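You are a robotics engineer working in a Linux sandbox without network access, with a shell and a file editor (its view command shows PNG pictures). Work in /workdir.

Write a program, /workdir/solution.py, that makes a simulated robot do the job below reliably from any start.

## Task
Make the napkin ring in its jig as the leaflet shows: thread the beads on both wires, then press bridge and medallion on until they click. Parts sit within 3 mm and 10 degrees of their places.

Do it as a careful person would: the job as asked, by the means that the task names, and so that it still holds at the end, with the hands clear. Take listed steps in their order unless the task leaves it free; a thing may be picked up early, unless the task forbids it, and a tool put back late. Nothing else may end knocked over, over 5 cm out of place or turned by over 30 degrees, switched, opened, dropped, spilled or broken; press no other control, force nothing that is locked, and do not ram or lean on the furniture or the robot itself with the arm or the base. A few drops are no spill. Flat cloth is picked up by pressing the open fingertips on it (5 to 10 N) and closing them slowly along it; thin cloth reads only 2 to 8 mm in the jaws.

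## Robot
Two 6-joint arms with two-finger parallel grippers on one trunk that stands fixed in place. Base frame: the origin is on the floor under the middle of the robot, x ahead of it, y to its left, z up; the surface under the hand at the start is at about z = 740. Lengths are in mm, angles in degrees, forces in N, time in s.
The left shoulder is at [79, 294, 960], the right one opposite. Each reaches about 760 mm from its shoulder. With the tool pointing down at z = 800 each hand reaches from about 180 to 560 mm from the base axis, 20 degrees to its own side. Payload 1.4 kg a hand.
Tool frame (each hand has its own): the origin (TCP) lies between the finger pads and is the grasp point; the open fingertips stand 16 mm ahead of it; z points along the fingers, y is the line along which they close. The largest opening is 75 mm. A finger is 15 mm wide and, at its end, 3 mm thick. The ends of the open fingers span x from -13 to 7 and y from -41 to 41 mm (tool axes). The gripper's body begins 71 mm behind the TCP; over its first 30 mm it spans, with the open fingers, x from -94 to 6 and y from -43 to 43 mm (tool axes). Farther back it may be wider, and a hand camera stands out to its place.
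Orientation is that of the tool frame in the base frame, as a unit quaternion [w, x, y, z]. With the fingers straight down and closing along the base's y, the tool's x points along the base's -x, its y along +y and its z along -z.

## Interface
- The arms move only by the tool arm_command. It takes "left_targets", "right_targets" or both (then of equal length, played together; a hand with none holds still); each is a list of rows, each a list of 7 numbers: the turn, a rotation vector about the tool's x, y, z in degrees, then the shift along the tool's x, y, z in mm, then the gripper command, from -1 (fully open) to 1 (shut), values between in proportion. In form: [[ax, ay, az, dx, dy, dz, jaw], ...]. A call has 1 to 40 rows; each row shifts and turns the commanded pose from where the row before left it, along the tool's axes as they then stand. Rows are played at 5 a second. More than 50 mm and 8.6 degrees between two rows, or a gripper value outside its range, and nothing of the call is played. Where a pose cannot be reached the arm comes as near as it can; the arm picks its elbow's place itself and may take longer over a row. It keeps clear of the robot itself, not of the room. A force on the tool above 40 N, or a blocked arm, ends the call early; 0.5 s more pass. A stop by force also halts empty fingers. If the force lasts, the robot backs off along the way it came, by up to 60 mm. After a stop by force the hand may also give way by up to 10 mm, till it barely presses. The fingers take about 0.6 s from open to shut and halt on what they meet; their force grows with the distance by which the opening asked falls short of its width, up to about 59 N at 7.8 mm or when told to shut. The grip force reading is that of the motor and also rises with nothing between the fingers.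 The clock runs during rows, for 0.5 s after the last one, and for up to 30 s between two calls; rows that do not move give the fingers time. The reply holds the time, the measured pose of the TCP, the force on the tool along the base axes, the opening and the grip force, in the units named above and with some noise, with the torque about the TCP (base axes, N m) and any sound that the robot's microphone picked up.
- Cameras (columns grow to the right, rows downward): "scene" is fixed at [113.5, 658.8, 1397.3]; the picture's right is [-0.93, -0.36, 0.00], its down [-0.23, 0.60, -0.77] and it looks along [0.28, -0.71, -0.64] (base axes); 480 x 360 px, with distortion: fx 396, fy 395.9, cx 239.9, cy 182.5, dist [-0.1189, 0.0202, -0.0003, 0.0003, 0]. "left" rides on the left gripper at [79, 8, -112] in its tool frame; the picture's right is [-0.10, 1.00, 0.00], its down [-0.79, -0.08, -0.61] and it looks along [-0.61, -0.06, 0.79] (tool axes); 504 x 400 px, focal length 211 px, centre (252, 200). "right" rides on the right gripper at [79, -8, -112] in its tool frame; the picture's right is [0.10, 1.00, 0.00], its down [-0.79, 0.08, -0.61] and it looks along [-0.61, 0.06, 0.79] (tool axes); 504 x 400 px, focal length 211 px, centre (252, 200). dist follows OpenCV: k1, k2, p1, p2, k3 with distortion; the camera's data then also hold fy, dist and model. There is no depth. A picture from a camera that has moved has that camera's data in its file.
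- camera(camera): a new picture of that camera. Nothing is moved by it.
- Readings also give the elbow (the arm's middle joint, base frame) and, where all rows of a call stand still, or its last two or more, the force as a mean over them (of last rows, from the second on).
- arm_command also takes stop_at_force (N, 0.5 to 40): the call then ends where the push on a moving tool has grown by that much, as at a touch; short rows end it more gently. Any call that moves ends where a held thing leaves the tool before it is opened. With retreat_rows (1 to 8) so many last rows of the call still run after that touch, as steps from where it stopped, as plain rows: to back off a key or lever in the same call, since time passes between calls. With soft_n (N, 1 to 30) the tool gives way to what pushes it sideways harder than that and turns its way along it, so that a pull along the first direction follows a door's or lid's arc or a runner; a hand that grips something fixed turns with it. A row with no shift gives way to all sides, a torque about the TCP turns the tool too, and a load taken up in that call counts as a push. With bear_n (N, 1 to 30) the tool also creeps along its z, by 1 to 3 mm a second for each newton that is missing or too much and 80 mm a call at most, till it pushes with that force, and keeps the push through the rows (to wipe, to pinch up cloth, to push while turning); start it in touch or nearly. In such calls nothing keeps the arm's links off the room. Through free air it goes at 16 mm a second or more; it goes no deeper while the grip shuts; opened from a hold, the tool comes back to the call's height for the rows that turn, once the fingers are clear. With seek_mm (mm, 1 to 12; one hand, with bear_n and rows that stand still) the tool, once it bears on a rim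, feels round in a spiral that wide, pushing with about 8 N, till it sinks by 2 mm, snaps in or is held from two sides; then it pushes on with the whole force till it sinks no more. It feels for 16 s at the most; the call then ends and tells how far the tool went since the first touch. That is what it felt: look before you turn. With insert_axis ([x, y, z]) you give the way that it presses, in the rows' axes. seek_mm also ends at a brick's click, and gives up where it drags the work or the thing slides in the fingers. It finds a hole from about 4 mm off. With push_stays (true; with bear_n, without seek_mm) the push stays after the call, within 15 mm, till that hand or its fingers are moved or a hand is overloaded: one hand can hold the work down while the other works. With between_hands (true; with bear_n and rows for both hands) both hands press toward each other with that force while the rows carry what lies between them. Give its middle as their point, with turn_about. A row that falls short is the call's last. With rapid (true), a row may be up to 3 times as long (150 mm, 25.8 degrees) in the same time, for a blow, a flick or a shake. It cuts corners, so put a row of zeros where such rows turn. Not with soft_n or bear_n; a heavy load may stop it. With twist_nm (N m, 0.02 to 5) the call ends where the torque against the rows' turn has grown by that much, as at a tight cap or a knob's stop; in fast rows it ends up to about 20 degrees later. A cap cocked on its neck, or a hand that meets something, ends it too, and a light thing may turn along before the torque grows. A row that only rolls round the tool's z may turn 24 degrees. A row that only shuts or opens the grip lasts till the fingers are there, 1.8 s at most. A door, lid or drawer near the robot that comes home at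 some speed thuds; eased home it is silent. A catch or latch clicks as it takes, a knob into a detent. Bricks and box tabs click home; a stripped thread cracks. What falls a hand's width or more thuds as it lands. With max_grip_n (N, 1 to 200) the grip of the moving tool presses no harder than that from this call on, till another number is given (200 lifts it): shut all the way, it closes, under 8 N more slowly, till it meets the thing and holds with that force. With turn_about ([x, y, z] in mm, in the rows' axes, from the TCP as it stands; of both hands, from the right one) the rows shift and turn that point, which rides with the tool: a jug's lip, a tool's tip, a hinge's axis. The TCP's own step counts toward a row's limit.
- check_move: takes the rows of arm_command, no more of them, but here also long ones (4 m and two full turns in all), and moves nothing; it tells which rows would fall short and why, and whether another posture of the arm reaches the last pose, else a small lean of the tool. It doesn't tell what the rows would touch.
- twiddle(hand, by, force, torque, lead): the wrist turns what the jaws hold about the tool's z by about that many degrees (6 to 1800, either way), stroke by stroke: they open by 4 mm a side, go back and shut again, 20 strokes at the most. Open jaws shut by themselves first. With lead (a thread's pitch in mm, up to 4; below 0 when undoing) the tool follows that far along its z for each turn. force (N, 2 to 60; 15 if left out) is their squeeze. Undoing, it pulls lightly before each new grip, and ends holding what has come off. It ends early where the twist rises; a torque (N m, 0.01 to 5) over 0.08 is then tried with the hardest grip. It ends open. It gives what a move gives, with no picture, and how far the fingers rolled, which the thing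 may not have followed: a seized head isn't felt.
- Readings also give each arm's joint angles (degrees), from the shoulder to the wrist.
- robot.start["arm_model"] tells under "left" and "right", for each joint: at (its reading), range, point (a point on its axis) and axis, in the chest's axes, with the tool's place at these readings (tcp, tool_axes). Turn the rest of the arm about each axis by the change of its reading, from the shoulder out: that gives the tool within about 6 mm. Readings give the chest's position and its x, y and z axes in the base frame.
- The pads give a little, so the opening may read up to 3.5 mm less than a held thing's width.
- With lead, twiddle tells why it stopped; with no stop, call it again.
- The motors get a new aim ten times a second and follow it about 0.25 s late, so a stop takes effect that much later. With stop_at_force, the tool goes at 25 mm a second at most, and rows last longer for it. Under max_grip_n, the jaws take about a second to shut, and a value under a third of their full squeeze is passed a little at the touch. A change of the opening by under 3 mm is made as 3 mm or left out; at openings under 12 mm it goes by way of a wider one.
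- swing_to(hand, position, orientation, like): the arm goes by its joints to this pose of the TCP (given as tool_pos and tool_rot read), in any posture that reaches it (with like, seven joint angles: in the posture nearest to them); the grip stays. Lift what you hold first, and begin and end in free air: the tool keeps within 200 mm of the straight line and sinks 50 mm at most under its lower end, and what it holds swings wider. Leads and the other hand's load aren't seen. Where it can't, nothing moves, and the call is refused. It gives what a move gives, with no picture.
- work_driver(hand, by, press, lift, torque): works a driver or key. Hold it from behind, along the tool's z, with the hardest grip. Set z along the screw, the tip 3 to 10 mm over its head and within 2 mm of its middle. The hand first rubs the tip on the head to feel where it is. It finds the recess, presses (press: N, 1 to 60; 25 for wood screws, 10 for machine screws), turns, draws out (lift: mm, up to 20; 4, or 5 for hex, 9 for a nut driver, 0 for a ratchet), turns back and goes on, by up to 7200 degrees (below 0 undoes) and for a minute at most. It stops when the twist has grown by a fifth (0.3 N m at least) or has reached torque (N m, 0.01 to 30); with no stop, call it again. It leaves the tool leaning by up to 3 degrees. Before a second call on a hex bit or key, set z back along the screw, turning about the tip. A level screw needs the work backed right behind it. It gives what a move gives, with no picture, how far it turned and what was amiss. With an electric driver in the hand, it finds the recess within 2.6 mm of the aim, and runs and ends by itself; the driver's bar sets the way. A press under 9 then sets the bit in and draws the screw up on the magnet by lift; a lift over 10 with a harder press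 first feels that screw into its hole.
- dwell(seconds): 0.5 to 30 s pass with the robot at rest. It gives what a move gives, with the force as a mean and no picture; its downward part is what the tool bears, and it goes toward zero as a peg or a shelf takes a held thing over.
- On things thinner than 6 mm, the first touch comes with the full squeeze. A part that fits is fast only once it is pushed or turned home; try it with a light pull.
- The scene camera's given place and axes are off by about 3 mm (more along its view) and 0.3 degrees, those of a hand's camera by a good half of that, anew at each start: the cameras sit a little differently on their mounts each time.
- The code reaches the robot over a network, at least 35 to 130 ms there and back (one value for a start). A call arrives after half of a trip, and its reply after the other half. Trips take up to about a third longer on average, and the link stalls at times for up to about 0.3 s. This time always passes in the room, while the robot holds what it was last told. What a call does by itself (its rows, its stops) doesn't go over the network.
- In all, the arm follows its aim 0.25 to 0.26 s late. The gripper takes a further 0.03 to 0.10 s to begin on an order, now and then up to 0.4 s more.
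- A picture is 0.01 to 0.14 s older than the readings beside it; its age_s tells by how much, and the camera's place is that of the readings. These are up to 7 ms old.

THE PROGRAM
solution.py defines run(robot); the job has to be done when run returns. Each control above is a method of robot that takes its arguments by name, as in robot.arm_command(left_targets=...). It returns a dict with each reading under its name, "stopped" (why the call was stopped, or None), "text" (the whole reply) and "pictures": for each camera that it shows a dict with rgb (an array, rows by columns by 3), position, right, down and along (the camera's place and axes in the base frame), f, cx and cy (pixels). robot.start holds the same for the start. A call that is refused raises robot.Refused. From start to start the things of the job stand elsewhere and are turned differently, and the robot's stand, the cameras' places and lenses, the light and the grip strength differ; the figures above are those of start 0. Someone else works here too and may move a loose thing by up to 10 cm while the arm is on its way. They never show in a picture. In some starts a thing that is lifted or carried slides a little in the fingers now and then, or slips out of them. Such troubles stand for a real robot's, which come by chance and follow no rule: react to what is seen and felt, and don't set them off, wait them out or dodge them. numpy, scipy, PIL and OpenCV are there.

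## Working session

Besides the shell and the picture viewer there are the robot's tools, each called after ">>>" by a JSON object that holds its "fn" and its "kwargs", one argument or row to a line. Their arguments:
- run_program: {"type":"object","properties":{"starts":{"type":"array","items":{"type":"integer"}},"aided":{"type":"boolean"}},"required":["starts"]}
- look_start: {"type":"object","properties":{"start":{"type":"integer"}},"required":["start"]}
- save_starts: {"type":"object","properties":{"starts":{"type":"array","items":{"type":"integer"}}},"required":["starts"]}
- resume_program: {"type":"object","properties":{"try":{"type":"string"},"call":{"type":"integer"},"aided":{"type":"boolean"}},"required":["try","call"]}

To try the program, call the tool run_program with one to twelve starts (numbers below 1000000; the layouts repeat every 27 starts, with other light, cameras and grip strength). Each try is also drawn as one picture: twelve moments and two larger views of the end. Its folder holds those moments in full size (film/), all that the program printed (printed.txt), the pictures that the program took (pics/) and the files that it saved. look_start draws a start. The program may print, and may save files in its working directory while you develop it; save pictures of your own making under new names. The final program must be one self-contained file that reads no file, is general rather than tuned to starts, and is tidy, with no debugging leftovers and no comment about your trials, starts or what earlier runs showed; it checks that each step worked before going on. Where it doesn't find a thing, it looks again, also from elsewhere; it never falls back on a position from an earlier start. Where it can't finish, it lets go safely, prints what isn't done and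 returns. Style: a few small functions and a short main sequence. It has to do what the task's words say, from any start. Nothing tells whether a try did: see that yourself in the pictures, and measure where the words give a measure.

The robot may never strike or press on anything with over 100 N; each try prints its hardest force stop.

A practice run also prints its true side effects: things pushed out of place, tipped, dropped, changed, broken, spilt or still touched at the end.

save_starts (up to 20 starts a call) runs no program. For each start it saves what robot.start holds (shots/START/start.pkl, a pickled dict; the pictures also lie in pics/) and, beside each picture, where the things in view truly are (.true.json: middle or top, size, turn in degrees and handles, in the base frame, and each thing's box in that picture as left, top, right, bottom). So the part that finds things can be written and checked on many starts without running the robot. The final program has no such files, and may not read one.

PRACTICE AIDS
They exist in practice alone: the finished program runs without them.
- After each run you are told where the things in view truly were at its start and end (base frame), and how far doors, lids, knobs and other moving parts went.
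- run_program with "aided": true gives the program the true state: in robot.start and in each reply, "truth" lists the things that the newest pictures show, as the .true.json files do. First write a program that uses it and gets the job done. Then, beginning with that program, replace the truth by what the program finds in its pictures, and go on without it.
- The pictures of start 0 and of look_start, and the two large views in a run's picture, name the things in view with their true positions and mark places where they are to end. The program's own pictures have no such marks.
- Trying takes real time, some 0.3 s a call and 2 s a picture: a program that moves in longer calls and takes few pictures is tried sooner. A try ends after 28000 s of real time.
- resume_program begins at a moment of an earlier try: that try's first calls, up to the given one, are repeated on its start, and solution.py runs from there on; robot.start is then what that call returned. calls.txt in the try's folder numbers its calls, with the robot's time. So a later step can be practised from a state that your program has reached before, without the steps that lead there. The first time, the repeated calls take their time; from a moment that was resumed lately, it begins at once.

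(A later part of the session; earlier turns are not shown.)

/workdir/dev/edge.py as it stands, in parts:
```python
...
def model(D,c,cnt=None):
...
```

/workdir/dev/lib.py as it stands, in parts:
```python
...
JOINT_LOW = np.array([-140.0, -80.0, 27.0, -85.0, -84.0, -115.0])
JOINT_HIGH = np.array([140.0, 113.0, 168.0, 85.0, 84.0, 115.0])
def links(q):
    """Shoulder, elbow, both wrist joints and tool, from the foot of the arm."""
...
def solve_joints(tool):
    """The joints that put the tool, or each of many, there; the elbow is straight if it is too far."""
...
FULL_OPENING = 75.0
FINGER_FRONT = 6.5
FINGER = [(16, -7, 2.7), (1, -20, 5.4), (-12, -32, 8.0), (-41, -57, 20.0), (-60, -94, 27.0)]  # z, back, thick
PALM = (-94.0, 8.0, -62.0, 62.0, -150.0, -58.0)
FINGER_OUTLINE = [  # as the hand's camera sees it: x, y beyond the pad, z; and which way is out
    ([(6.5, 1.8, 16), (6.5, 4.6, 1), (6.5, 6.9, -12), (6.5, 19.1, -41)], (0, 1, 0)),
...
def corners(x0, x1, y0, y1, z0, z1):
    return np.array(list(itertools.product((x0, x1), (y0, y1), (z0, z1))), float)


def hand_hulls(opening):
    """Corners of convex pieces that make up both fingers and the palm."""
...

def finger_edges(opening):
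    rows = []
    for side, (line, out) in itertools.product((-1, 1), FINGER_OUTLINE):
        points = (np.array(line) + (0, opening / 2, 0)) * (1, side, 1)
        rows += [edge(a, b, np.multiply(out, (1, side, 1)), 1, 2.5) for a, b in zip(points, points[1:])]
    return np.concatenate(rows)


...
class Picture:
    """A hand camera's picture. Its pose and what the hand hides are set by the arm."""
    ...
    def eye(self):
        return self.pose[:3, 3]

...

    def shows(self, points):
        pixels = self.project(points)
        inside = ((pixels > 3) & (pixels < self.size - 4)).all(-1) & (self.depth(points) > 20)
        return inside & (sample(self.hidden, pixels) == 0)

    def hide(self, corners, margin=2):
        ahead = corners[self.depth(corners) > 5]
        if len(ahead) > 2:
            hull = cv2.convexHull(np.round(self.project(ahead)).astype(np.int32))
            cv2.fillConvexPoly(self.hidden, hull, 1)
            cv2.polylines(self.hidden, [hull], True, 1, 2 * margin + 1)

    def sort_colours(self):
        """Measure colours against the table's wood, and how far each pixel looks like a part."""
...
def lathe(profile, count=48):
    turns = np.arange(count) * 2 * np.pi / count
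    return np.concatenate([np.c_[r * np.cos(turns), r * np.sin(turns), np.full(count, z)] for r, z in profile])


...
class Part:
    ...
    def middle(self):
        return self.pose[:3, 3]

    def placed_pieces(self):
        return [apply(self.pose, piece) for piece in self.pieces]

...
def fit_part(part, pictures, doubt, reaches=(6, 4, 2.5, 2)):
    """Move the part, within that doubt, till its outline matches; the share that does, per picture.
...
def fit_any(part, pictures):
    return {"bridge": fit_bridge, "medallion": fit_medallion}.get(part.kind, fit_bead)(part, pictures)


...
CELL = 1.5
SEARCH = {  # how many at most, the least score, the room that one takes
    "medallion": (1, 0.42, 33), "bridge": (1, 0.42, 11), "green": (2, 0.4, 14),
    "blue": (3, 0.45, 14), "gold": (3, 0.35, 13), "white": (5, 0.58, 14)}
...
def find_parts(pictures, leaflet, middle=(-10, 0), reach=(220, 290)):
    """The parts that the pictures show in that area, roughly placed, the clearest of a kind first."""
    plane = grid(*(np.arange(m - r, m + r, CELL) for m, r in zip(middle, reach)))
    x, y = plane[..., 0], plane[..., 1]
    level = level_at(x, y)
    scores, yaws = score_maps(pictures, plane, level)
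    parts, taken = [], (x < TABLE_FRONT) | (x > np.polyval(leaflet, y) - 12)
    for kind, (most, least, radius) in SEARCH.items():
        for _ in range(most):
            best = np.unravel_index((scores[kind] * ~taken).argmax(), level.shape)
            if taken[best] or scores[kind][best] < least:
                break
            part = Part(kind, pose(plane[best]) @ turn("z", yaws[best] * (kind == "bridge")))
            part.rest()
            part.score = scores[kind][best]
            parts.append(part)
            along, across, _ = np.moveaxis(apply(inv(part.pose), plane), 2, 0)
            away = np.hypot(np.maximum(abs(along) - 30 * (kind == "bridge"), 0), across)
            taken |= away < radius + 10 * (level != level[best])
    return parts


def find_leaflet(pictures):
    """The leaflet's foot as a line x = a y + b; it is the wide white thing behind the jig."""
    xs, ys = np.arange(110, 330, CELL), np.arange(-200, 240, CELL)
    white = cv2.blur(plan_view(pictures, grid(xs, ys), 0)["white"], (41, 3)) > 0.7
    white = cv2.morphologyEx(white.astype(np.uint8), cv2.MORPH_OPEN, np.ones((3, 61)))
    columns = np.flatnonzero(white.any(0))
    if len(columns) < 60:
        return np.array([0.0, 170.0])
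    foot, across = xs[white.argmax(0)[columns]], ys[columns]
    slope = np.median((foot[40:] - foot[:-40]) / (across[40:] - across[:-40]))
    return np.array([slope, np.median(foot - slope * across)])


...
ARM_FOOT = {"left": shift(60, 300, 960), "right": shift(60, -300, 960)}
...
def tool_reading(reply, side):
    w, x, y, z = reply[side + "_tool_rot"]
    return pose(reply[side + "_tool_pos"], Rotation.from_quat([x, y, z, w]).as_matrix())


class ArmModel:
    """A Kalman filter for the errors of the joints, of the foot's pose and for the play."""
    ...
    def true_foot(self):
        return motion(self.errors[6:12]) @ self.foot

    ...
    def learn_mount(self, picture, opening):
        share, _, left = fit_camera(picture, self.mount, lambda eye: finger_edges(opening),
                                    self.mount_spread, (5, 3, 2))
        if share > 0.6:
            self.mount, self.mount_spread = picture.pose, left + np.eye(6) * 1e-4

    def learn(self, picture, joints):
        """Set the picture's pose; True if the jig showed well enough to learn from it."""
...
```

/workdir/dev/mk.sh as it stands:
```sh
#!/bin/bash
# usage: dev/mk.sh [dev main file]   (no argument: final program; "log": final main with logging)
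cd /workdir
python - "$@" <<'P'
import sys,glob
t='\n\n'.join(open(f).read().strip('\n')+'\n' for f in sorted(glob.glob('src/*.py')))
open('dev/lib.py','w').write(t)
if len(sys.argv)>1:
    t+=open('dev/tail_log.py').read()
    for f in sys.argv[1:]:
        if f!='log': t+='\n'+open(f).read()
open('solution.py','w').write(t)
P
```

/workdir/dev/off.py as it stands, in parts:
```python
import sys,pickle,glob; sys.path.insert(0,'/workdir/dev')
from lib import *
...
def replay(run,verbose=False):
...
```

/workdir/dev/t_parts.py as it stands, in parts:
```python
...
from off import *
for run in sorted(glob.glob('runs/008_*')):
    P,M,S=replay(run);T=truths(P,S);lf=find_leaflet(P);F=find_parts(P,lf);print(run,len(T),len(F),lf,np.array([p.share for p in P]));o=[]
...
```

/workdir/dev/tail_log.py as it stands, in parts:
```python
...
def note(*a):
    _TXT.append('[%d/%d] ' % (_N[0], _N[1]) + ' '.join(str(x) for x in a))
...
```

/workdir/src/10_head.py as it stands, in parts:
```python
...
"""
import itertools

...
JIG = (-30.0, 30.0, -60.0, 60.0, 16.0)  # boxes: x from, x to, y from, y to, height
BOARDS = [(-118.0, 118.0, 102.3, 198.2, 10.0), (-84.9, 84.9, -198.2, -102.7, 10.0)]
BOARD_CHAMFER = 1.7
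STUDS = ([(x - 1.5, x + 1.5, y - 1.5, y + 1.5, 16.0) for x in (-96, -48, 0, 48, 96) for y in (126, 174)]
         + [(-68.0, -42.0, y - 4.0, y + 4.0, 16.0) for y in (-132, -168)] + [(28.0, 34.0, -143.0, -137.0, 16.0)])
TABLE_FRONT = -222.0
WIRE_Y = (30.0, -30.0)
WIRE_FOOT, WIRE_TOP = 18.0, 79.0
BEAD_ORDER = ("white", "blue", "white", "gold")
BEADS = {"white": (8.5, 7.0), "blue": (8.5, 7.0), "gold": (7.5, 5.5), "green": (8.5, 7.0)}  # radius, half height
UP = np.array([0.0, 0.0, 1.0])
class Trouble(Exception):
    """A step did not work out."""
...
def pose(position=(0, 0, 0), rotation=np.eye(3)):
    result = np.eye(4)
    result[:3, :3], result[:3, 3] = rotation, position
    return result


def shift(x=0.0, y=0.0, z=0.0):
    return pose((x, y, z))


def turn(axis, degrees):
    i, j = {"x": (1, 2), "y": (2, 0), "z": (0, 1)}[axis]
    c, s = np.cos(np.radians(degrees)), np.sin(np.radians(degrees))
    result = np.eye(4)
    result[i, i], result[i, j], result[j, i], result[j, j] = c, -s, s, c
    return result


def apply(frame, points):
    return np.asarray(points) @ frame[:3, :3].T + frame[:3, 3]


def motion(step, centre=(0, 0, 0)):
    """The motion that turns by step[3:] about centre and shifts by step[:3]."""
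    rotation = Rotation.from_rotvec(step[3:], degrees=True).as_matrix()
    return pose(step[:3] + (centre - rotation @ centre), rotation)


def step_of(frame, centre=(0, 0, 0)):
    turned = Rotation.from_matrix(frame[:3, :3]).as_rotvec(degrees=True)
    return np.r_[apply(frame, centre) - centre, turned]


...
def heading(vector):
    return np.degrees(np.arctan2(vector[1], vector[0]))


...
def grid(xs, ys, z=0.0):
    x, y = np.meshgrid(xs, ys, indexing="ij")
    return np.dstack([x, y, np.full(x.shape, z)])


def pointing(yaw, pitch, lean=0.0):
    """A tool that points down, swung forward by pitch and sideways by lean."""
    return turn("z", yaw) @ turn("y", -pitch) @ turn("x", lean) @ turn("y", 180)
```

View /workdir/v/a.png

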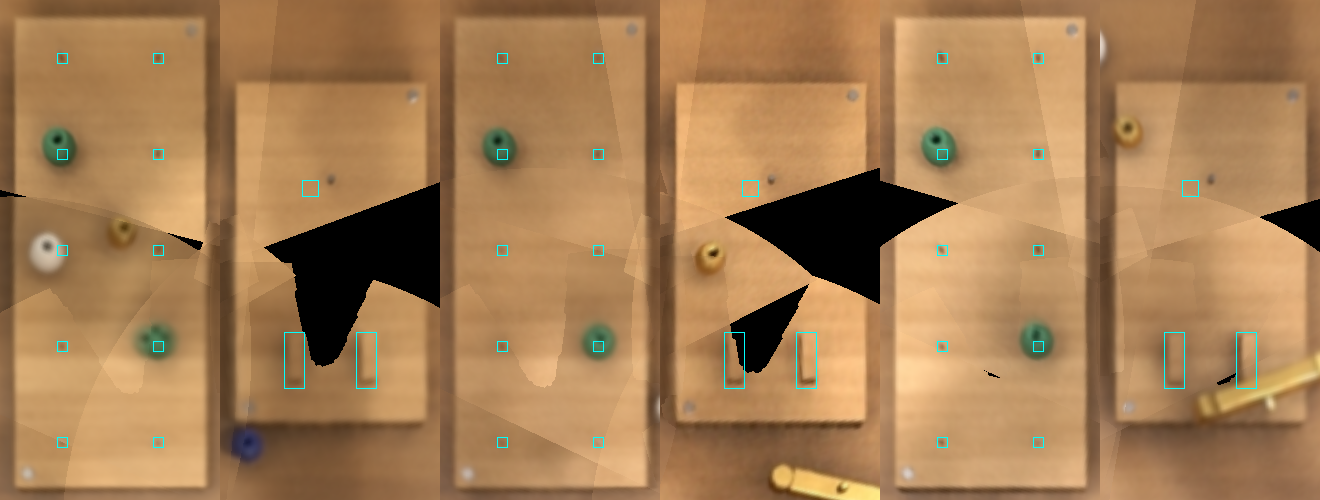

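```bash
cd /workdir && python - <<'E'
s=open('src/10_head.py').read()
s=s.replace("y + 1.5, 16.0) for x","y + 1.5, 15.0) for x").replace("(28.0, 34.0, -143.0, -137.0, 16.0)","(31.5, 36.5, -152.5, -147.5, 15.0)")
open('src/10_head.py','w').write(s)
s=open('src/36_find.py').read()
s=s.replace('''SEARCH = {  # how many at most, the least score, the room that one takes
    "medallion": (1, 0.42, 33), "bridge": (1, 0.42, 11),''','''SEARCH = {  # how many places to try, the least score, the room that one takes
    "medallion": (4, 0.28, 33), "bridge": (3, 0.35, 11),''')
a=s.index("    parts, taken = [], ");b=s.index("def find_leaflet")
s=s[:a]+'''    parts, free = [], (x > TABLE_FRONT) & (x < np.polyval(leaflet, y) - 12)
    for kind, (tries, least, radius) in SEARCH.items():
        for _ in range(tries):
            best = np.unravel_index((scores[kind] * free).argmax(), level.shape)
            if not free[best] or scores[kind][best] < least:
                break
            part = Part(kind, pose(plane[best]) @ turn("z", yaws[best] * (kind == "bridge")))
            part.rest()
            part.score = scores[kind][best]
            if kind not in BEADS and not confirm(part, pictures):
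                scores[kind][norm(plane - plane[best], axis=2) < 25] = 0
                continue
            parts.append(part)
            along, across, _ = apply(inv(part.pose), plane + (0, 0, part.middle[2])).T
            away = np.hypot(np.maximum(abs(along) - 30 * (kind == "bridge"), 0), across).T
            free &= away > radius + 10 * (level != level[best])
            if kind not in BEADS:
                break
    return parts


def confirm(part, pictures):
    """Fit the part to the nearest pictures that show it; True if most of them agree."""
    views = sorted((picture for picture in pictures if picture.shows(part.middle)),
                   key=lambda picture: norm(picture.eye - part.middle))[:4]
    return len(views) > 0 and np.median(fit_any(part, views)) > 0.5


'''+s[b:]
open('src/36_find.py','w').write(s)

s=open('src/25_hand.py').read()
s=s.replace("FINGER_OUTLINE =","WRIST_BOX = (-86.0, -2.0, -42.0, 42.0, -230.0, -150.0)\nCAMERA_BOX = (-26.0, 26.0, -24.0, 24.0, -28.0, 2.0)  # in the camera's axes\nFINGER_OUTLINE =")
s=s.replace('''def finger_edges''','''def box_points(box, spacing):
    axes = [np.linspace(low, high, int((high - low) / spacing) + 2) for low, high in zip(box[::2], box[1::2])]
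    points = np.array(list(itertools.product(*axes)))
    return points[((points == box[::2]) | (points == box[1::2])).any(1)]


@functools.lru_cache(maxsize=None)
def finger_points(opening, lowest, highest, spacing):
    """Points on both fingers between two heights."""
    heights, backs, thicks = np.array(FINGER[::-1]).T
    return np.concatenate([
        box_points((np.interp(z, heights, backs), FINGER_FRONT, opening / 2,
                    opening / 2 + np.interp(z, heights, thicks), z, z), spacing) * (1, side, 1)
        for z in np.linspace(lowest, highest, int((highest - lowest) / spacing) + 2) for side in (-1, 1)])


def finger_edges''')
s=s.replace("    points = np.array(list(itertools.product(*axes)))\n","    points = np.unique(list(itertools.product(*axes)), axis=0)\n")
open('src/25_hand.py','w').write(s)
s=open('src/10_head.py').read().replace("import itertools","import functools\nimport itertools");open('src/10_head.py','w').write(s)
E
cat > src/50_arm.py <<'E'
# ---------------------------------------------------------------- moving and looking

class Arm:
    """One arm with its hand and camera. Both arms share the robot's latest reply."""

    def __init__(self, robot, side, latest):
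        self.robot, self.side, self.latest = robot, side, latest
        self.sign = 1 if side == "left" else -1
        self.model = ArmModel(robot.start, side)
        self.body = np.r_[box_points(PALM, 13), box_points(WRIST_BOX, 20), apply(self.model.mount, box_points(CAMERA_BOX, 13))]
        self.asked_opening = FULL_OPENING
        self.clicks = 0

    def read(self, name):
        return self.latest[f"{self.side}_{name}"]

    @property
    def joints(self):
        return solve_joints(inv(ARM_FOOT[self.side]) @ tool_reading(self.latest, self.side))

    @property
    def tool(self):
        return self.model.tool(self.joints)

    def play(self, steps, **options):
        """Play rows of shift and turn; True unless the call was stopped."""
        jaw = 1 - 2 * self.asked_opening / FULL_OPENING
        rows = [[*map(float, step[3:]), *map(float, step[:3]), jaw] for step in steps]
        for first in range(0, len(rows), 40):
            reply = self.robot.arm_command(**{self.side + "_targets": rows[first:first + 40]}, **options)
            self.latest.update(reply)
            self.clicks += "click" in reply["text"]
            if reply["stopped"]:
                return False
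        return True

    def follow(self, path, **options):
        """Go through a list of joint readings."""
        tools = [links(self.joints)[-1]]
        for joints in path:
            tools += straight(tools[-1], links(joints)[-1], 40, 8)
        return self.play([step_of(inv(a) @ b) for a, b in zip(tools, tools[1:])], **options)

    def line(self, goal, stride=15.0, **options):
        return self.follow(self.model.joints(np.array(straight(self.tool, goal, stride))), **options)

    def nudge(self, offset, **options):
        """Shift the tool without turning it, in steps of 4 mm at most."""
        count = int(norm(offset) / 4) + 1
        return self.play([np.r_[offset @ self.tool[:3, :3] / count, 0, 0, 0]] * count, **options)

    def settle(self, point, target, tolerance=0.7, height_tolerance=1.5):
        """Correct for sag and friction till that point of the tool is at the target."""
        for _ in range(8):
            miss = target - apply(self.tool, point)
            if norm(miss[:2]) < tolerance and abs(miss[2]) < height_tolerance:
                break
            self.nudge(0.75 * miss)
        return target - apply(self.tool, point)

    def grip(self, opening, **options):
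        self.asked_opening = float(opening)
        self.play(np.zeros((2, 6)), **options)

    def look(self):
        picture = Picture(self.robot.camera(camera=self.side)["pictures"][self.side])
        opening = self.read("opening")
        if opening > FULL_OPENING - 2:
            self.model.learn_mount(picture, opening)
        picture.pose = self.model.mount
        for hull in hand_hulls(opening):
            picture.hide(hull, 1)
        picture.placed = self.model.learn(picture, self.joints)
        picture.sort_colours()
        return picture


def straight(start, goal, stride, degrees=5):
    """Poses along the straight way to the goal, at most a stride and so many degrees apart."""
    step = step_of(goal @ inv(start), start[:3, 3])
    count = int(max(norm(step[:3]) / stride, norm(step[3:]) / degrees)) + 1
    return [motion(step * k / count, start[:3, 3]) @ start for k in range(1, count + 1)]
E
cat > src/60_plan.py <<'E'
# ---------------------------------------------------------------- planning

class Ground:
    """A map of heights, grown by several margins, to keep the hand clear of things."""
    HALF = 400

    def __init__(self, pieces, leaflet):
        x, y, _ = grid(*[np.arange(-self.HALF, self.HALF + 1.0)] * 2).transpose(2, 0, 1)
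        heights = np.maximum(2.1 * (x - np.polyval(leaflet, y) + 4), 0).astype(np.float32)
        for piece in [corners(*box[:4], 0, box[4]) for box in [JIG, *BOARDS, *STUDS]] + pieces:
            hull = cv2.convexHull(np.round(piece[:, 1::-1] + self.HALF).astype(np.int32))
            heights = np.maximum(heights, cv2.fillConvexPoly(np.zeros_like(heights), hull, piece[:, 2].max()))
        self.maps = {margin: cv2.dilate(heights, cv2.getStructuringElement(cv2.MORPH_ELLIPSE, (2 * margin + 1,) * 2))
                     for margin in (1, 4, 7, 14, 25)}

    def room(self, points, margin):
        """How high the lowest of the points stands over the ground."""
        i, j = np.clip(np.round(points[..., :2]).astype(int) + self.HALF, 0, 2 * self.HALF).T
        return (points[..., 2] - self.maps[margin][i, j].T).min(-1)

    def cost(self, arm, tool, *openings):
        """Infinite where the hand would touch something, else the more the nearer it comes."""
        tips = apply(tool, np.concatenate([finger_points(opening, -12, 16, 2.5) for opening in openings]))
        rest = apply(tool, np.r_[finger_points(max(openings), -60, -12, 9), arm.body])
        if self.room(tips, 1) < 0.4 or self.room(rest, 7) < 4:
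            return np.inf
        return 1.5 * (self.room(tips, 4) < 0.4) + 0.3 * (self.room(tips, 7) < 0.4) + 1.0 * (self.room(rest, 14) < 12)


def strain(arm, tools, rise=0.0):
    """How awkward poses are for the arm, also with the tool that much higher; infinite out of reach."""
    total = np.where(tools[..., 1, 3] * arm.sign + 300 - abs(arm.model.true_foot()[1, 3]) > -170, 0, np.inf)
    for joints in (arm.model.joints(tools), arm.model.joints(shift(z=rise) @ tools)):
        room = np.minimum(joints - JOINT_LOW, JOINT_HIGH - joints)
        total = total + np.where(room.min(-1) < 0, np.inf, np.exp(-room.clip(0) / 9).sum(-1))
    return total + (joints[..., 4] / 70) ** 2 + (joints[..., 5] / 150) ** 2 + (joints[..., 0] / 120) ** 2


def spins(axis, degrees):
    return np.array([turn(axis, each) for each in degrees])


def grips(part):
    """Ways to hold the part: the tool in its frame, the width held, the opening before, a cost."""
    if part.kind in BEADS:
        ways = [(np.eye(4), 2 * BEADS[part.kind][0], 14)]
    elif part.kind == "bridge":
        ways = [(turn("z", yaw), 9, 14) for yaw in (0, 180)]
        ways += [(shift(z=3.25) @ turn("x", roll), 15.5, 14) for roll in (90, -90)]
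    else:
        ways = [(shift(z=-2.5) @ turn("z", yaw), 56, 14) for yaw in range(0, 360, 10)]
    pads = [(x, z, min(FINGER_FRONT - x, 16 - z, (15 * (x + 7) + 13 * (16 - z)) / 19.85))
            for x in (-3.5, -1, 1, 2.5) for z in (7, 9, 10.2, 11.2, 12, 12.7, 13.4)]
    rows = [(frame @ spin @ shift(-x, 0, -z), width, width + gap, 8 * np.exp(-margin / 1.5))
            for frame, width, gap in ways for spin in spins("y", range(0, 360, 5 if len(ways) < 5 else 10))
            for x, z, margin in pads]
    return [np.array(column) for column in zip(*rows)]


def same_places(part):
    """Poses that the part may be taken to have, as it is round or lines up in the fingers, with costs."""
    if part.kind == "bridge":
        rolls = np.array([0, 8, -8, 16, -16, 24, -24])
        return part.pose @ spins("x", rolls), abs(rolls) / 12
    if part.kind == "medallion":
        return part.pose[None], np.zeros(1)
    yaws = range(0, 360, 10) if is_upright(part) else (0, 180)
    return part.pose @ spins("z", yaws), np.zeros(len(yaws))


def is_upright(part):
    return part.pose[2, 2] > 0.95


Plan = collections.namedtuple("Plan", "arm grip pick place width opening")


def plan_move(bench, part, goals, goal_costs):
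    """The best arm, grip and goal to bring the part to one of the goals, or None."""
    ground, (places, place_costs) = bench.ground(part), same_places(part)
    tools, widths, openings, grip_costs = grips(part)
    downward = (places[:, None, 2, :3] @ tools[None, :, :3, 2:3].transpose(0, 1, 2, 3)[0].T[0]).min((0, 1)) < -0.5
    best, best_cost = None, np.inf
    for arm in bench.arms:
        options = []
        for k in np.flatnonzero(downward):
            picks = places @ tools[k]
            tips = finger_points(int(openings[k]), 16, 16, 20) @ picks[:, :3, :3].transpose(0, 2, 1) + picks[:, None, :3, 3]
            clear = ground.room(tips, 1) > 0.4
            if clear.any():
                pick_costs = np.where(clear, place_costs + strain(arm, picks, 90), np.inf)
                if np.isfinite(pick_costs.min()):
                    put_costs = goal_costs + strain(arm, goals @ tools[k], 50)
                    options.append((grip_costs[k] + pick_costs.min() + put_costs.min(), k, pick_costs, put_costs))
        for least, k, pick_costs, put_costs in sorted(options, key=lambda option: option[0]):
            if least >= best_cost:
                break
            width, opening = int(widths[k]), int(openings[k])
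            pick_cost, pick = cheapest(pick_costs, lambda i: ground.cost(arm, places[i] @ tools[k], width, opening))
            if np.isfinite(pick_cost):
                put_cost, put = cheapest(put_costs, lambda i: ground.cost(arm, goals[i] @ tools[k], width, width + 8))
                cost = grip_costs[k] + pick_cost + put_cost + 0.3 * (arm is not bench.arm)
                if cost < best_cost:
                    best_cost = cost
                    best = Plan(arm, tools[k], inv(part.pose) @ places[pick], goals[put], widths[k], opening)
    bench.last_cost = best_cost
    return best


def cheapest(costs, more):
    """The least of costs[i] + more(i), and that i; more is asked only where it can matter."""
    best = (np.inf, 0)
    for i in np.argsort(costs):
        if costs[i] >= best[0]:
            break
        best = min(best, (costs[i] + more(i), i))
    return best
E
sed -i 's/^import functools/import collections\nimport functools/' src/10_head.py
sed -i 's|    downward = .*|    downward = (places[:, 2, :3] @ tools[:, :3, 2].T).min(0) < -0.5|' src/60_plan.py
cat > src/70_bench.py <<'E'
# ---------------------------------------------------------------- the bench

SURVEY = [((-130, 90, 160), -10, -5), ((-20, 30, 150), -75, 10), ((50, 110, 150), -10, 25)]  # for the left arm


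class Bench:
    """Both arms, the loose parts as last seen and the ring as far as it is built."""

    def __init__(self, robot):
        latest = dict(robot.start)
        self.arms = [Arm(robot, side, latest) for side in ARM_FOOT]
        self.arm = self.arms[0]
        self.parts, self.built, self.held = [], [], None
        self.leaflet = np.array([0.0, 170.0])

    def ring_pieces(self):
        wires = [lathe([(2, WIRE_FOOT), (2, WIRE_TOP)], 8) + (0, y, 0) for y in WIRE_Y]
        frame = corners(-4.5, 4.5, -37, 37, JIG[4], WIRE_FOOT)
        return wires + [frame] + [piece for part in self.built for piece in part.placed_pieces()]

    def ground(self, without=None, ring=True):
        loose = [piece for part in self.parts if part is not without for piece in part.placed_pieces()]
        return Ground(loose + (self.ring_pieces() if ring else []), self.leaflet)

    def look(self):
        picture = self.arm.look()
        for piece in self.ring_pieces():
            picture.hide(piece)
        return picture

    def use(self, arm):
        if arm is not self.arm:
            self.park()
            self.arm = arm

    def park(self):
        arm = self.arm
        reading = shift(240, 30 * arm.sign, -10) @ pointing(0, 0)
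        self.travel(arm.model.tool(solve_joints(reading)))

    def travel(self, goal):
        """Go by the joints, lifted over whatever stands in the way, and straight down at the end."""
        arm, ground = self.arm, self.ground(self.held)
        start, end = arm.joints, arm.model.joints(goal)
        count = max(int(abs(end - start).sum() / 14), len(straight(arm.tool, goal, 35, 7)))
        tools = np.array([arm.model.tool(joints) for joints in np.linspace(start, end, count + 1)])
        points = np.r_[finger_points(int(arm.asked_opening or 20), -60, 16, 9), arm.body]
        if self.held:
            points = np.r_[points, apply(self.held.pose, np.concatenate(self.held.pieces)[::3])]
        spots = points @ tools[:, :3, :3].transpose(0, 2, 1) + tools[:, None, :3, 3]
        lifts = np.maximum(np.maximum(18 - ground.room(spots, 25), 50 - spots[..., 2].min(1)), 0)
        steps = np.arange(count + 1)
        lifts = (lifts - 12 * np.maximum(abs(steps - steps[:, None]) - 1, 0)).max(1)
        tools[:, 2, 3] += lifts
        path = straight(arm.tool, tools[0], 25) + [tools[0]] * int(lifts[0] > 15) + list(tools[1:])
        path += [tools[-1]] * int(lifts[-1] > 15) + straight(tools[-1], goal, 20)
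        if not arm.follow(arm.model.joints(np.array(path))):
            raise Trouble(f"the {arm.side} arm was stopped on its way")
        if norm(arm.tool[:3, 3] - goal[:3, 3]) > 4:
            arm.line(goal, stop_at_force=15)
        if norm(arm.tool[:3, 3] - goal[:3, 3]) > 12:
            raise Trouble(f"the {arm.side} arm did not get to its place")

    def survey(self):
        """Look at the bench with both hands and list the loose parts."""
        pictures = []
        for arm in sorted(self.arms, key=lambda arm: arm is not self.arm):
            self.use(arm)
            arm.grip(FULL_OPENING)
            pictures.append(self.find_jig())
            for (x, y, z), yaw, pitch in SURVEY:
                tools = np.array([shift(x, y * arm.sign, z) @ pointing(yaw * arm.sign, more) for more in range(pitch, 55, 5)])
                for tool in tools[strain(arm, tools) < 3][:1]:
                    self.travel(tool)
                    pictures.append(self.look())
        self.leaflet = find_leaflet(pictures)
        self.parts = find_parts(pictures, self.leaflet)

    def find_jig(self):
        arm = self.arm
        for x, y, yaw, pitch in [(370, 240, 20, 15), (330, 180, 0, 10), (400, 330, 35, 20)]:
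            reading = shift(x, -y * arm.sign, -20) @ pointing(-yaw * arm.sign, pitch)
            self.travel(arm.model.tool(solve_joints(reading)))
            picture = self.look()
            if picture.placed:
                return picture
        raise Trouble("the jig was not found")

    def view(self, target, yaws):
        """Pictures of a place from about those directions, counted from the arm's own."""
        arm, ground, pictures = self.arm, self.ground(), []
        ahead = heading(target - arm.model.true_foot()[:3, 3])
        for wish in yaws:
            ways = list(itertools.product((55, 75, 95, 115), range(-100, 101, 10), range(-10, 50, 5)))
            tools = np.array([shift(*target) @ shift(z=z) @ pointing(ahead + yaw, pitch) for z, yaw, pitch in ways])
            wishes = [z / 60 + abs(yaw - wish) / 15 + abs(pitch - 10) / 25 for z, yaw, pitch in ways]
            cost, best = cheapest(strain(arm, tools, 40) + wishes, lambda i: ground.cost(arm, shift(z=-15) @ tools[i], 75))
            if np.isfinite(cost):
                self.travel(tools[best])
                pictures.append(self.look())
        return pictures

    def inspect(self, kind):
        """The nearest-to-hand part of that kind, fitted to close views."""
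        for _ in range(3):
            for part in [part for part in self.parts if part.kind == kind][:1]:
                self.use(min(self.arms, key=lambda arm: norm(arm.model.true_foot()[:2, 3] - part.middle[:2])
                             - 40 * (arm is self.arm)))
                self.arm.grip(FULL_OPENING)
                views = self.view(part.middle, (-50, 50))
                if views and confirm(part, views):
                    if kind in BEADS and not is_upright(part):
                        views += self.view(part.middle, (100, 0, -100))
                        fit_any(part, views)
                    return part
            self.survey()
        raise Trouble(f"no {kind} was found")
E
cat > src/80_job.py <<'E'
# ---------------------------------------------------------------- taking and putting down

def pick(bench, part, plan):
    """Take the part; afterwards bench.held is the part with its pose in the tool's frame."""
    arm = plan.arm
    bench.use(arm)
    arm.grip(plan.opening)
    bench.travel(shift(z=32) @ part.pose @ plan.pick @ plan.grip)
    doubt = [3, 3, 0.2, 0.01, 0.01, 3 if part.kind == "bridge" else 0.01]
    before = part.middle.copy()
    share = fit_part(part, [bench.look()], doubt)[0]
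    note('pregrasp', share, part.middle - before, err(part))
    if share < 0.3:
        raise Trouble(f"the {part.kind} is no longer where it was")
    tool = part.pose @ plan.pick @ plan.grip
    arm.line(shift(z=14) @ tool)
    arm.settle((0, 0, 0), tool[:3, 3] + (0, 0, 14), 1.2)
    if not arm.nudge(tool[:3, 3] + (0, 0, 1) - arm.tool[:3, 3], stop_at_force=12):
        raise Trouble(f"the fingers met something at the {part.kind}")
    miss = arm.settle((0, 0, 0), tool[:3, 3], 1.3, 0.7)
    bench.look()
    arm.grip(0)
    note('grasp', miss, arm.read('opening'), arm.read('ft_force'))
    bench.parts.remove(part)
    bench.held, planned = part, inv(plan.grip)
    part.pose = pose(apply(inv(arm.tool), part.middle) * (1, 0, 1) + planned[:3, 3] * (0, 1, 0), planned[:3, :3])
    check_hold(bench, plan)
    arm.nudge(UP * 20)
    check_hold(bench, plan)


def check_hold(bench, plan):
    if not -4.5 < bench.arm.read("opening") - plan.width < 1.5:
        raise Trouble(f"the {bench.held.kind} is not in the fingers as it should be")


def hold_at(bench, goal):
    """The tool's pose that puts the held part there."""
    return goal @ inv(bench.held.pose)


def let_go(bench, opening):
    part, arm = bench.held, bench.arm
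    part.pose, bench.held = arm.tool @ part.pose, None
    arm.grip(min(opening, FULL_OPENING))
    return part


def put_down(bench, plan):
    arm = bench.arm
    bench.travel(shift(z=15) @ hold_at(bench, plan.place))
    check_hold(bench, plan)
    bench.look()
    arm.nudge(plan.place[:3, 3] - apply(arm.tool, bench.held.middle), stop_at_force=8)
    bench.parts.insert(0, let_go(bench, plan.opening))
    arm.nudge(UP * 20)


def free_spots(bench, part):
    """A few places on the bare table in front of the jig with the most room round them."""
    spots = grid(np.arange(-170, -60, 10), np.arange(-150, 151, 10)).reshape(-1, 3)
    ground = bench.ground(part)
    room = cv2.distanceTransform((ground.maps[1] == 0).astype(np.uint8), cv2.DIST_L2, 5)
    room = np.minimum(room[tuple((spots[:, :2] + ground.HALF).astype(int).T)], 60.0)
    chosen = []
    while len(chosen) < 4 and room.max() > (20 if part.kind in BEADS else 40):
        chosen.append(spots[room.argmax()])
        room[norm(spots - chosen[-1], axis=1) < 60] = 0
    return chosen


def resting_goals(bench, part):
    """Where to put the part down for a better grip, and what each pose leaves to be done."""
    if part.kind in BEADS:
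        turns = [(turn("z", yaw) @ turn("y", tilt + flip), abs(tilt) / 8 + 3 * (abs(tilt) > 22))
                 for yaw in range(0, 360, 15) for tilt in range(-90, 90, 10) for flip in (0, 180)]
    elif part.kind == "bridge":
        turns = [(turn("z", yaw) @ turn("x", roll), 0) for yaw in range(0, 360, 15) for roll in (90, -90, 0)]
    else:
        turns = [(turn("z", yaw), abs(yaw) / 30) for yaw in range(-180, 180, 10)]
    points = np.concatenate(part.pieces)
    goals = [(shift(*spot) @ shift(z=1 - apply(turned, points)[:, 2].min()) @ turned, cost)
             for turned, cost in turns for spot in free_spots(bench, part)] if False else []
    spots = free_spots(bench, part)
    for turned, cost in turns:
        height = 1 - apply(turned, points)[:, 2].min()
        goals += [(shift(x, y, height) @ turned, cost) for x, y, _ in spots]
    if not goals:
        raise Trouble("there is no room on the table")
    return [np.array(column) for column in zip(*goals)]


def fetch(bench, kind, goals, costs):
    """Take a part of that kind so that it can be brought to one of the goals; regrip it where needed."""
    for _ in range(5):
        part = bench.inspect(kind)
        note('inspected', kind, part.middle, part.pose[:3, 2], err(part))
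        plan = plan_move(bench, part, goals, costs) if kind not in BEADS or is_upright(part) else None
        if plan:
            note('plan', show(part, plan), bench.last_cost)
            pick(bench, part, plan)
            return plan
        plan = plan_move(bench, part, *resting_goals(bench, part))
        if not plan:
            raise Trouble(f"the {kind} cannot be reached")
        note('regrip', show(part, plan), bench.last_cost)
        pick(bench, part, plan)
        put_down(bench, plan)
    raise Trouble(f"no fitting grip on the {kind} was found")


# ---------------------------------------------------------------- the steps

def stack_top(bench, y):
    return WIRE_FOOT + sum(2 * BEADS[part.kind][1] for part in bench.built if part.kind in BEADS and part.middle[1] == y)


def thread_bead(bench, colour, y):
    half = BEADS[colour][1]
    over, seat = np.array([0, y, WIRE_TOP + half + 3]), np.array([0, y, stack_top(bench, y) + half])
    goals = shift(*over) @ spins("z", range(0, 360, 10))
    plan = fetch(bench, colour, goals, np.zeros(len(goals)))
    arm, bead = bench.arm, bench.held
    bench.travel(shift(z=6) @ hold_at(bench, plan.place))
    check_hold(bench, plan)
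    bench.look()
    miss = arm.settle(bead.middle, over)
    note('over', miss, err(bead, arm.tool))
    for depth in (WIRE_TOP - 4, seat[2] + 8):
        target = np.array([0, y, min(depth, WIRE_TOP - 4)])
        if bench.ground(ring=False).cost(arm, shift(*target - over) @ hold_at(bench, plan.place), 25) < 1:
            ok = arm.nudge(target - apply(arm.tool, bead.middle), stop_at_force=10)
            note('down', ok, apply(arm.tool, bead.middle), arm.read('ft_force'))
    if apply(arm.tool, bead.middle)[2] > WIRE_TOP:
        raise Trouble(f"the {colour} bead did not go onto the wire")
    let_go(bench, plan.width + 8).pose = pose(seat)
    arm.line(shift(z=22) @ plan.place @ plan.grip)
    picture = arm.look()
    note('seat', fit_part(Part(colour, pose(seat)), [picture], [1, 1, 1, .01, .01, .01], (3, 2)), err(bead))
    bench.built.append(bead)


def main(robot):
    bench = Bench(robot)
    for arm in bench.arms:
        bench.arm = arm
        bench.park()
    bench.survey()
    note('parts', [(p.kind, p.middle.round()) for p in bench.parts], bench.leaflet)
    for colour in BEAD_ORDER:
        for y in WIRE_Y:
            thread_bead(bench, colour, y)
    bench.park()
    pickle.dump(([a.model for a in bench.arms], bench.parts, bench.built, bench.leaflet), open('state.pkl', 'wb'))
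E
cat >> dev/tail_log.py <<'E'
_KIND={'white bead':'white','blue bead':'blue','gold bead':'gold','green bead':'green','brass bridge':'bridge','jar medallion':'medallion'}
_FR=[]
def err(part, frame=np.eye(4)):
    """estimate minus truth (aided runs)"""
    T=[d['truth'] for n,k,d in _LOG if d.get('truth') and n in('camera','start')]
    if not T: return ''
    if not _FR: _FR.extend([t['centre'] for L in T for t in L if 'frame' in t['name']][:1])
    c=apply(frame@part.pose,{'bridge':(0,0,3),'medallion':(0,0,-6)}.get(part.kind,(0,0,0)))
    L=[(c-(np.array(t['centre'])-[_FR[0][0],_FR[0][1],740]),t['tilt'],t['yaw']) for t in T[-1] if _KIND.get(t['name'])==part.kind]
    if not L: return 'ERR none'
    e,tl,yw=min(L,key=lambda l:norm(l[0]));return 'ERR %s tilt %d yaw %d'%(e.round(1),tl,yw)
def show(part,plan):
    def d(T):
        q=plan.arm.model.joints(T);return 'z%s y%s q%s'%(T[:3,2].round(2),T[:3,1].round(2),q.round().astype(int))
    return '%s w%.1f pad%s pick %s | put %s %s'%(plan.arm.side,plan.width,inv(plan.grip)[:3,3].round(1),d(part.pose@plan.pick@plan.grip),plan.place[:3,3].round(),d(plan.place@plan.grip))
E
dev/mk.sh log; cat > /tmp/a.py <<'E'
import sys,time; sys.path.insert(0,'/workdir/dev')
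from off import *
import lib
exec(open('dev/tail_log.py').read().split('def show')[1].join(['def show','']))
class R: pass
for run in sorted(glob.glob('runs/008_*')):
    P,M,S=replay(run);r=R();r.start=S;b=Bench(r)
    for a in b.arms: a.model=M[a.side]
    b.leaflet=find_leaflet(P);b.parts=find_parts(P,b.leaflet);print(run,len(b.parts))
    for f in b.parts:
        if f.kind=='green': continue
        t0=time.time();confirm(f,P)
        if f.kind in BEADS: G=shift(0,30,89)@spins('z',range(0,360,10));C=np.zeros(36)
        elif f.kind=='bridge': G=np.array([shift(0,0,84)@turn('z',y)@turn('x',r) for y in(90,-90) for r in(0,6,-6,12,-12)]);C=np.array([0,.5,.5,1.5,1.5]*2)
        else: G=shift(0,0,100)[None];C=np.zeros(1)
        pl=plan_move(b,f,G,C) if f.kind not in BEADS or is_upright(f) else None;tag=''
        if not pl: pl=plan_move(b,f,*resting_goals(b,f));tag='REGRIP %s'%(pl and pl.place[:3,2])
        if f.kind not in BEADS or tag or b.last_cost>3.5: print('  ',f.kind,f.middle.round(),'%.1fs %.1f'%(time.time()-t0,b.last_cost),tag,pl and show(f,pl).replace('  ',' '))
E
python /tmp/a.py
```

```text
runs/008_start1 10
   medallion [-174.  -85.   12.] 6.1s 0.6  left w56.0 pad[-2.3 0.  8. ] pick z[ 0.02 -0.52 -0.85] y[ 1.  0.05 -0. ] q[-46 38 109  5 18 38] | put [ 0.  0. 100.] z[ 0.49 -0.09 -0.87] y[0.17 0.98 0. ] q[-32 42 79 27 -13 -18]
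   bridge [-100.   83.    4.] 0.7s inf REGRIP None None
runs/008_start10 11
   medallion [ 108. -169.   12.] 1.9s 0.9  right w56.0 pad[-0.6 -0.  8.3] pick z[ 0.57 0.03 -0.82] y[-0.07 1.  -0.02] q[21 55 80 12 10 15] | put [ 0.  0. 100.] z[ 0.11 0.63 -0.77] y[-0.98 0.17 0. ] q[ 34 45 77 28 -28 -37]
   bridge [71. 18.  6.] 0.5s 6.2  left w15.5 pad[ 2.5 3.2 13.4] pick z[ 0.28 0.01 -0.96] y[-0.5  0.85 -0.14] q[-24 64 56 45 -8 -55] | put [ 0. 0. 84.] z[ 0.96 0.26 -0.1 ] y[-0.1  0.  -0.99] q[ -48  53 133 -83 -64 -100]
runs/008_start12 11
   medallion [-109.  -56.   12.] 5.3s 0.4  left w56.0 pad[-0.6 0.  8.3] pick z[ 0.61 -0.23 -0.76] y[ 0.34 0.94 -0.01] q[-38 46 102 -4 -11 -18] | put [ 0.  0. 100.] z[ 0.49 -0.41 -0.77] y[0.64 0.77 0. ] q[-23 49 73 22 12 11]
   bridge [-166.   79.    7.] 0.6s 2.2  left w15.5 pad[-3.5 3.2 10.2] pick z[-0.  0.01 -1. ] y[0.31 0.95 0.01] q[-25 51 84 47  1 -9] | put [ 0. 0. 84.] z[ 0.99 0.  -0.1 ] y[-0.1 -0.  -0.99] q[-30 60 114 -75 -30 -96]
   white [62. -1.  7.] 1.0s inf REGRIP None None
runs/008_start13 12
   medallion [-169.  113.   12.] 5.2s 0.5  left w56.0 pad[-0.2 0.  8. ] pick z[ 0.35 -0.33 -0.88] y[0.72 0.69 0.02] q[-45 21 139 -10 -1  2] | put [ 0.  0. 100.] z[ 0.38 -0.32 -0.87] y[0.64 0.77 0. ] q[-41 46 72 31 -1  0]
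   bridge [-120. -185.    5.] 0.4s 2.4  right w9.0 pad[ 2.5 0. 12.7] pick z[ 0.04 0.31 -0.95] y[-0.98 0.2  0.02] q[ 9 28 125 24 -18 -66] | put [ 0. 0. 84.] z[ 0.  0.26 -0.97] y[-1. 0. 0.] q[ 30 55 56 65 -13 -58]
   gold [ 59. -85.   7.] 1.7s 12.3 REGRIP [0.43 0.25 0.87] right w15.0 pad[-1. 0. 12.] pick z[ 0.13 -0.21 -0.97] y[0.85 0.52 0. ] q[19 68 49 63 13 78] | put [-80. -50.  8.] z[ 0.56 0.32 -0.77] y[-0.5  0.87 0. ] q[ 29 29 135 -22 -1  1]
runs/008_start2 10
   medallion [  10. -139.   21.] 8.1s 1.5 REGRIP [0. 0. 1.] right w56.0 pad[-1.9 0.  7.9] pick z[ 0.27 -0.27 -0.93] y[ 0.71 0.7 -0. ] q[16 57 69 46 19 56] | put [-170. 140.  13.] z[-0.17 0.3 -0.94] y[-0.87 -0.5  0. ] q[ 50 60 64 52 -19 -72]
   bridge [97. -9.  5.] 0.8s inf REGRIP None None
   gold [-106.   82.    7.] 5.2s 2.3 REGRIP [0. 0. 1.] left w15.0 pad[ 2.5 0. 12.7] pick z[-0.24 -0.61 -0.75] y[ 0.93 -0.37 0. ] q[-26 49 89 36 42 82] | put [-170. 140.  6.] z[ 0.  0.26 -0.97] y[ 1. -0. 0.] q[-45 51 87 51 -10 41]
runs/008_start22 11
   medallion [-143.  -36.   12.] 5.7s 1.5  right w56.0 pad[-0.6 0.  6.5] pick z[-0.18 0.06 -0.98] y[ 0.41 0.91 -0.02] q[ 21 41 105 43 -8 48] | put [ 0.  0. 100.] z[ 0.11 -0.13 -0.98] y[-0.77 -0.64 0. ] q[ 34 45 75 60  9 -93]
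   bridge [-190.   52.    7.] 0.6s 2.9  left w15.5 pad[-3.5 3.2 10.2] pick z[ 0.05 0.05 -1. ] y[ 0.79 -0.61 0.01] q[-63 49 86 48 -5 66] | put [ 0. 0. 84.] z[ 0.99 -0.09 -0.1 ] y[-0.1 -0.  -0.99] q[-54 60 110 -67 -50 -97]
runs/008_start25 10
   medallion [ 140. -179.   11.] 3.4s 1.2  right w56.0 pad[-0.6 0. 10.1] pick z[ 0.61 0.26 -0.75] y[-0.42 0.9 -0.03] q[15 68 57 14 -6 -9] | put [ 0.  0. 100.] z[ 0.6  0.22 -0.77] y[-0.34 0.94 0. ] q[39 49 70 22 12 15]
   bridge [-151.    4.    6.] 0.6s 2.6  left w15.5 pad[ 1. -3.2 11.2] pick z[ 0.01 -0.  -1. ] y[0.85 0.53 0. ] q[-41 49 86 42 -2 13] | put [ 0. 0. 84.] z[ 0.99 -0.  -0.1 ] y[ 0.1 -0.  0.99] q[-47 59 114 -76 -49 78]
runs/008_start26 10
   medallion [101.  -7.  11.] 4.2s 1.0  right w56.0 pad[-0.3 0.  8. ] pick z[ 0.36 0.37 -0.86] y[-0.73 0.68 -0.01] q[ 28 66 56 27 -10 -17] | put [ 0.  0. 100.] z[ 0.5  0.  -0.87] y[0. 1. 0.] q[39 43 78 34 17 36]
   bridge [ -71. -176.   15.] 0.7s inf REGRIP None None
runs/008_start3 12
   medallion [  93. -189.   19.] 2.5s 1.3  left w56.0 pad[-1.3 -0. 11.1] pick z[ 0.55 -0.35 -0.76] y[ 0.3  0.93 -0.21] q[-38 67 57 12 -5 -23] | put [ 0.  0. 100.] z[ 0.47 -0.81 -0.34] y[0.87 0.5 0. ] q[-13 27 136 -48 43 21]
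   bridge [-154.  -30.    6.] 0.5s 2.9  right w15.5 pad[ 2.5 3.2 12. ] pick z[ 0.17 0.21 -0.96] y[-0.75 0.66 0.01] q[55 45 91 23 0 8] | put [ 0. 0. 84.] z[ 0.96 0.26 -0.1 ] y[-0.1  0.  -0.99] q[ 61 62 100 -68 45 -81]
   blue [57. 89.  8.] 1.8s 5.5 REGRIP [-0.   -0.17  0.98] left w17.0 pad[ 2.5 0. 12.7] pick z[-0.1 -0.26 -0.96] y[ 0.93 -0.37 0. ] q[-14 58 67 54 15 99] | put [-170. 150.  9.] z[-0.  -0.5 -0.87] y[-1. 0. 0.] q[ 18 31 139 17 27 -69]
```

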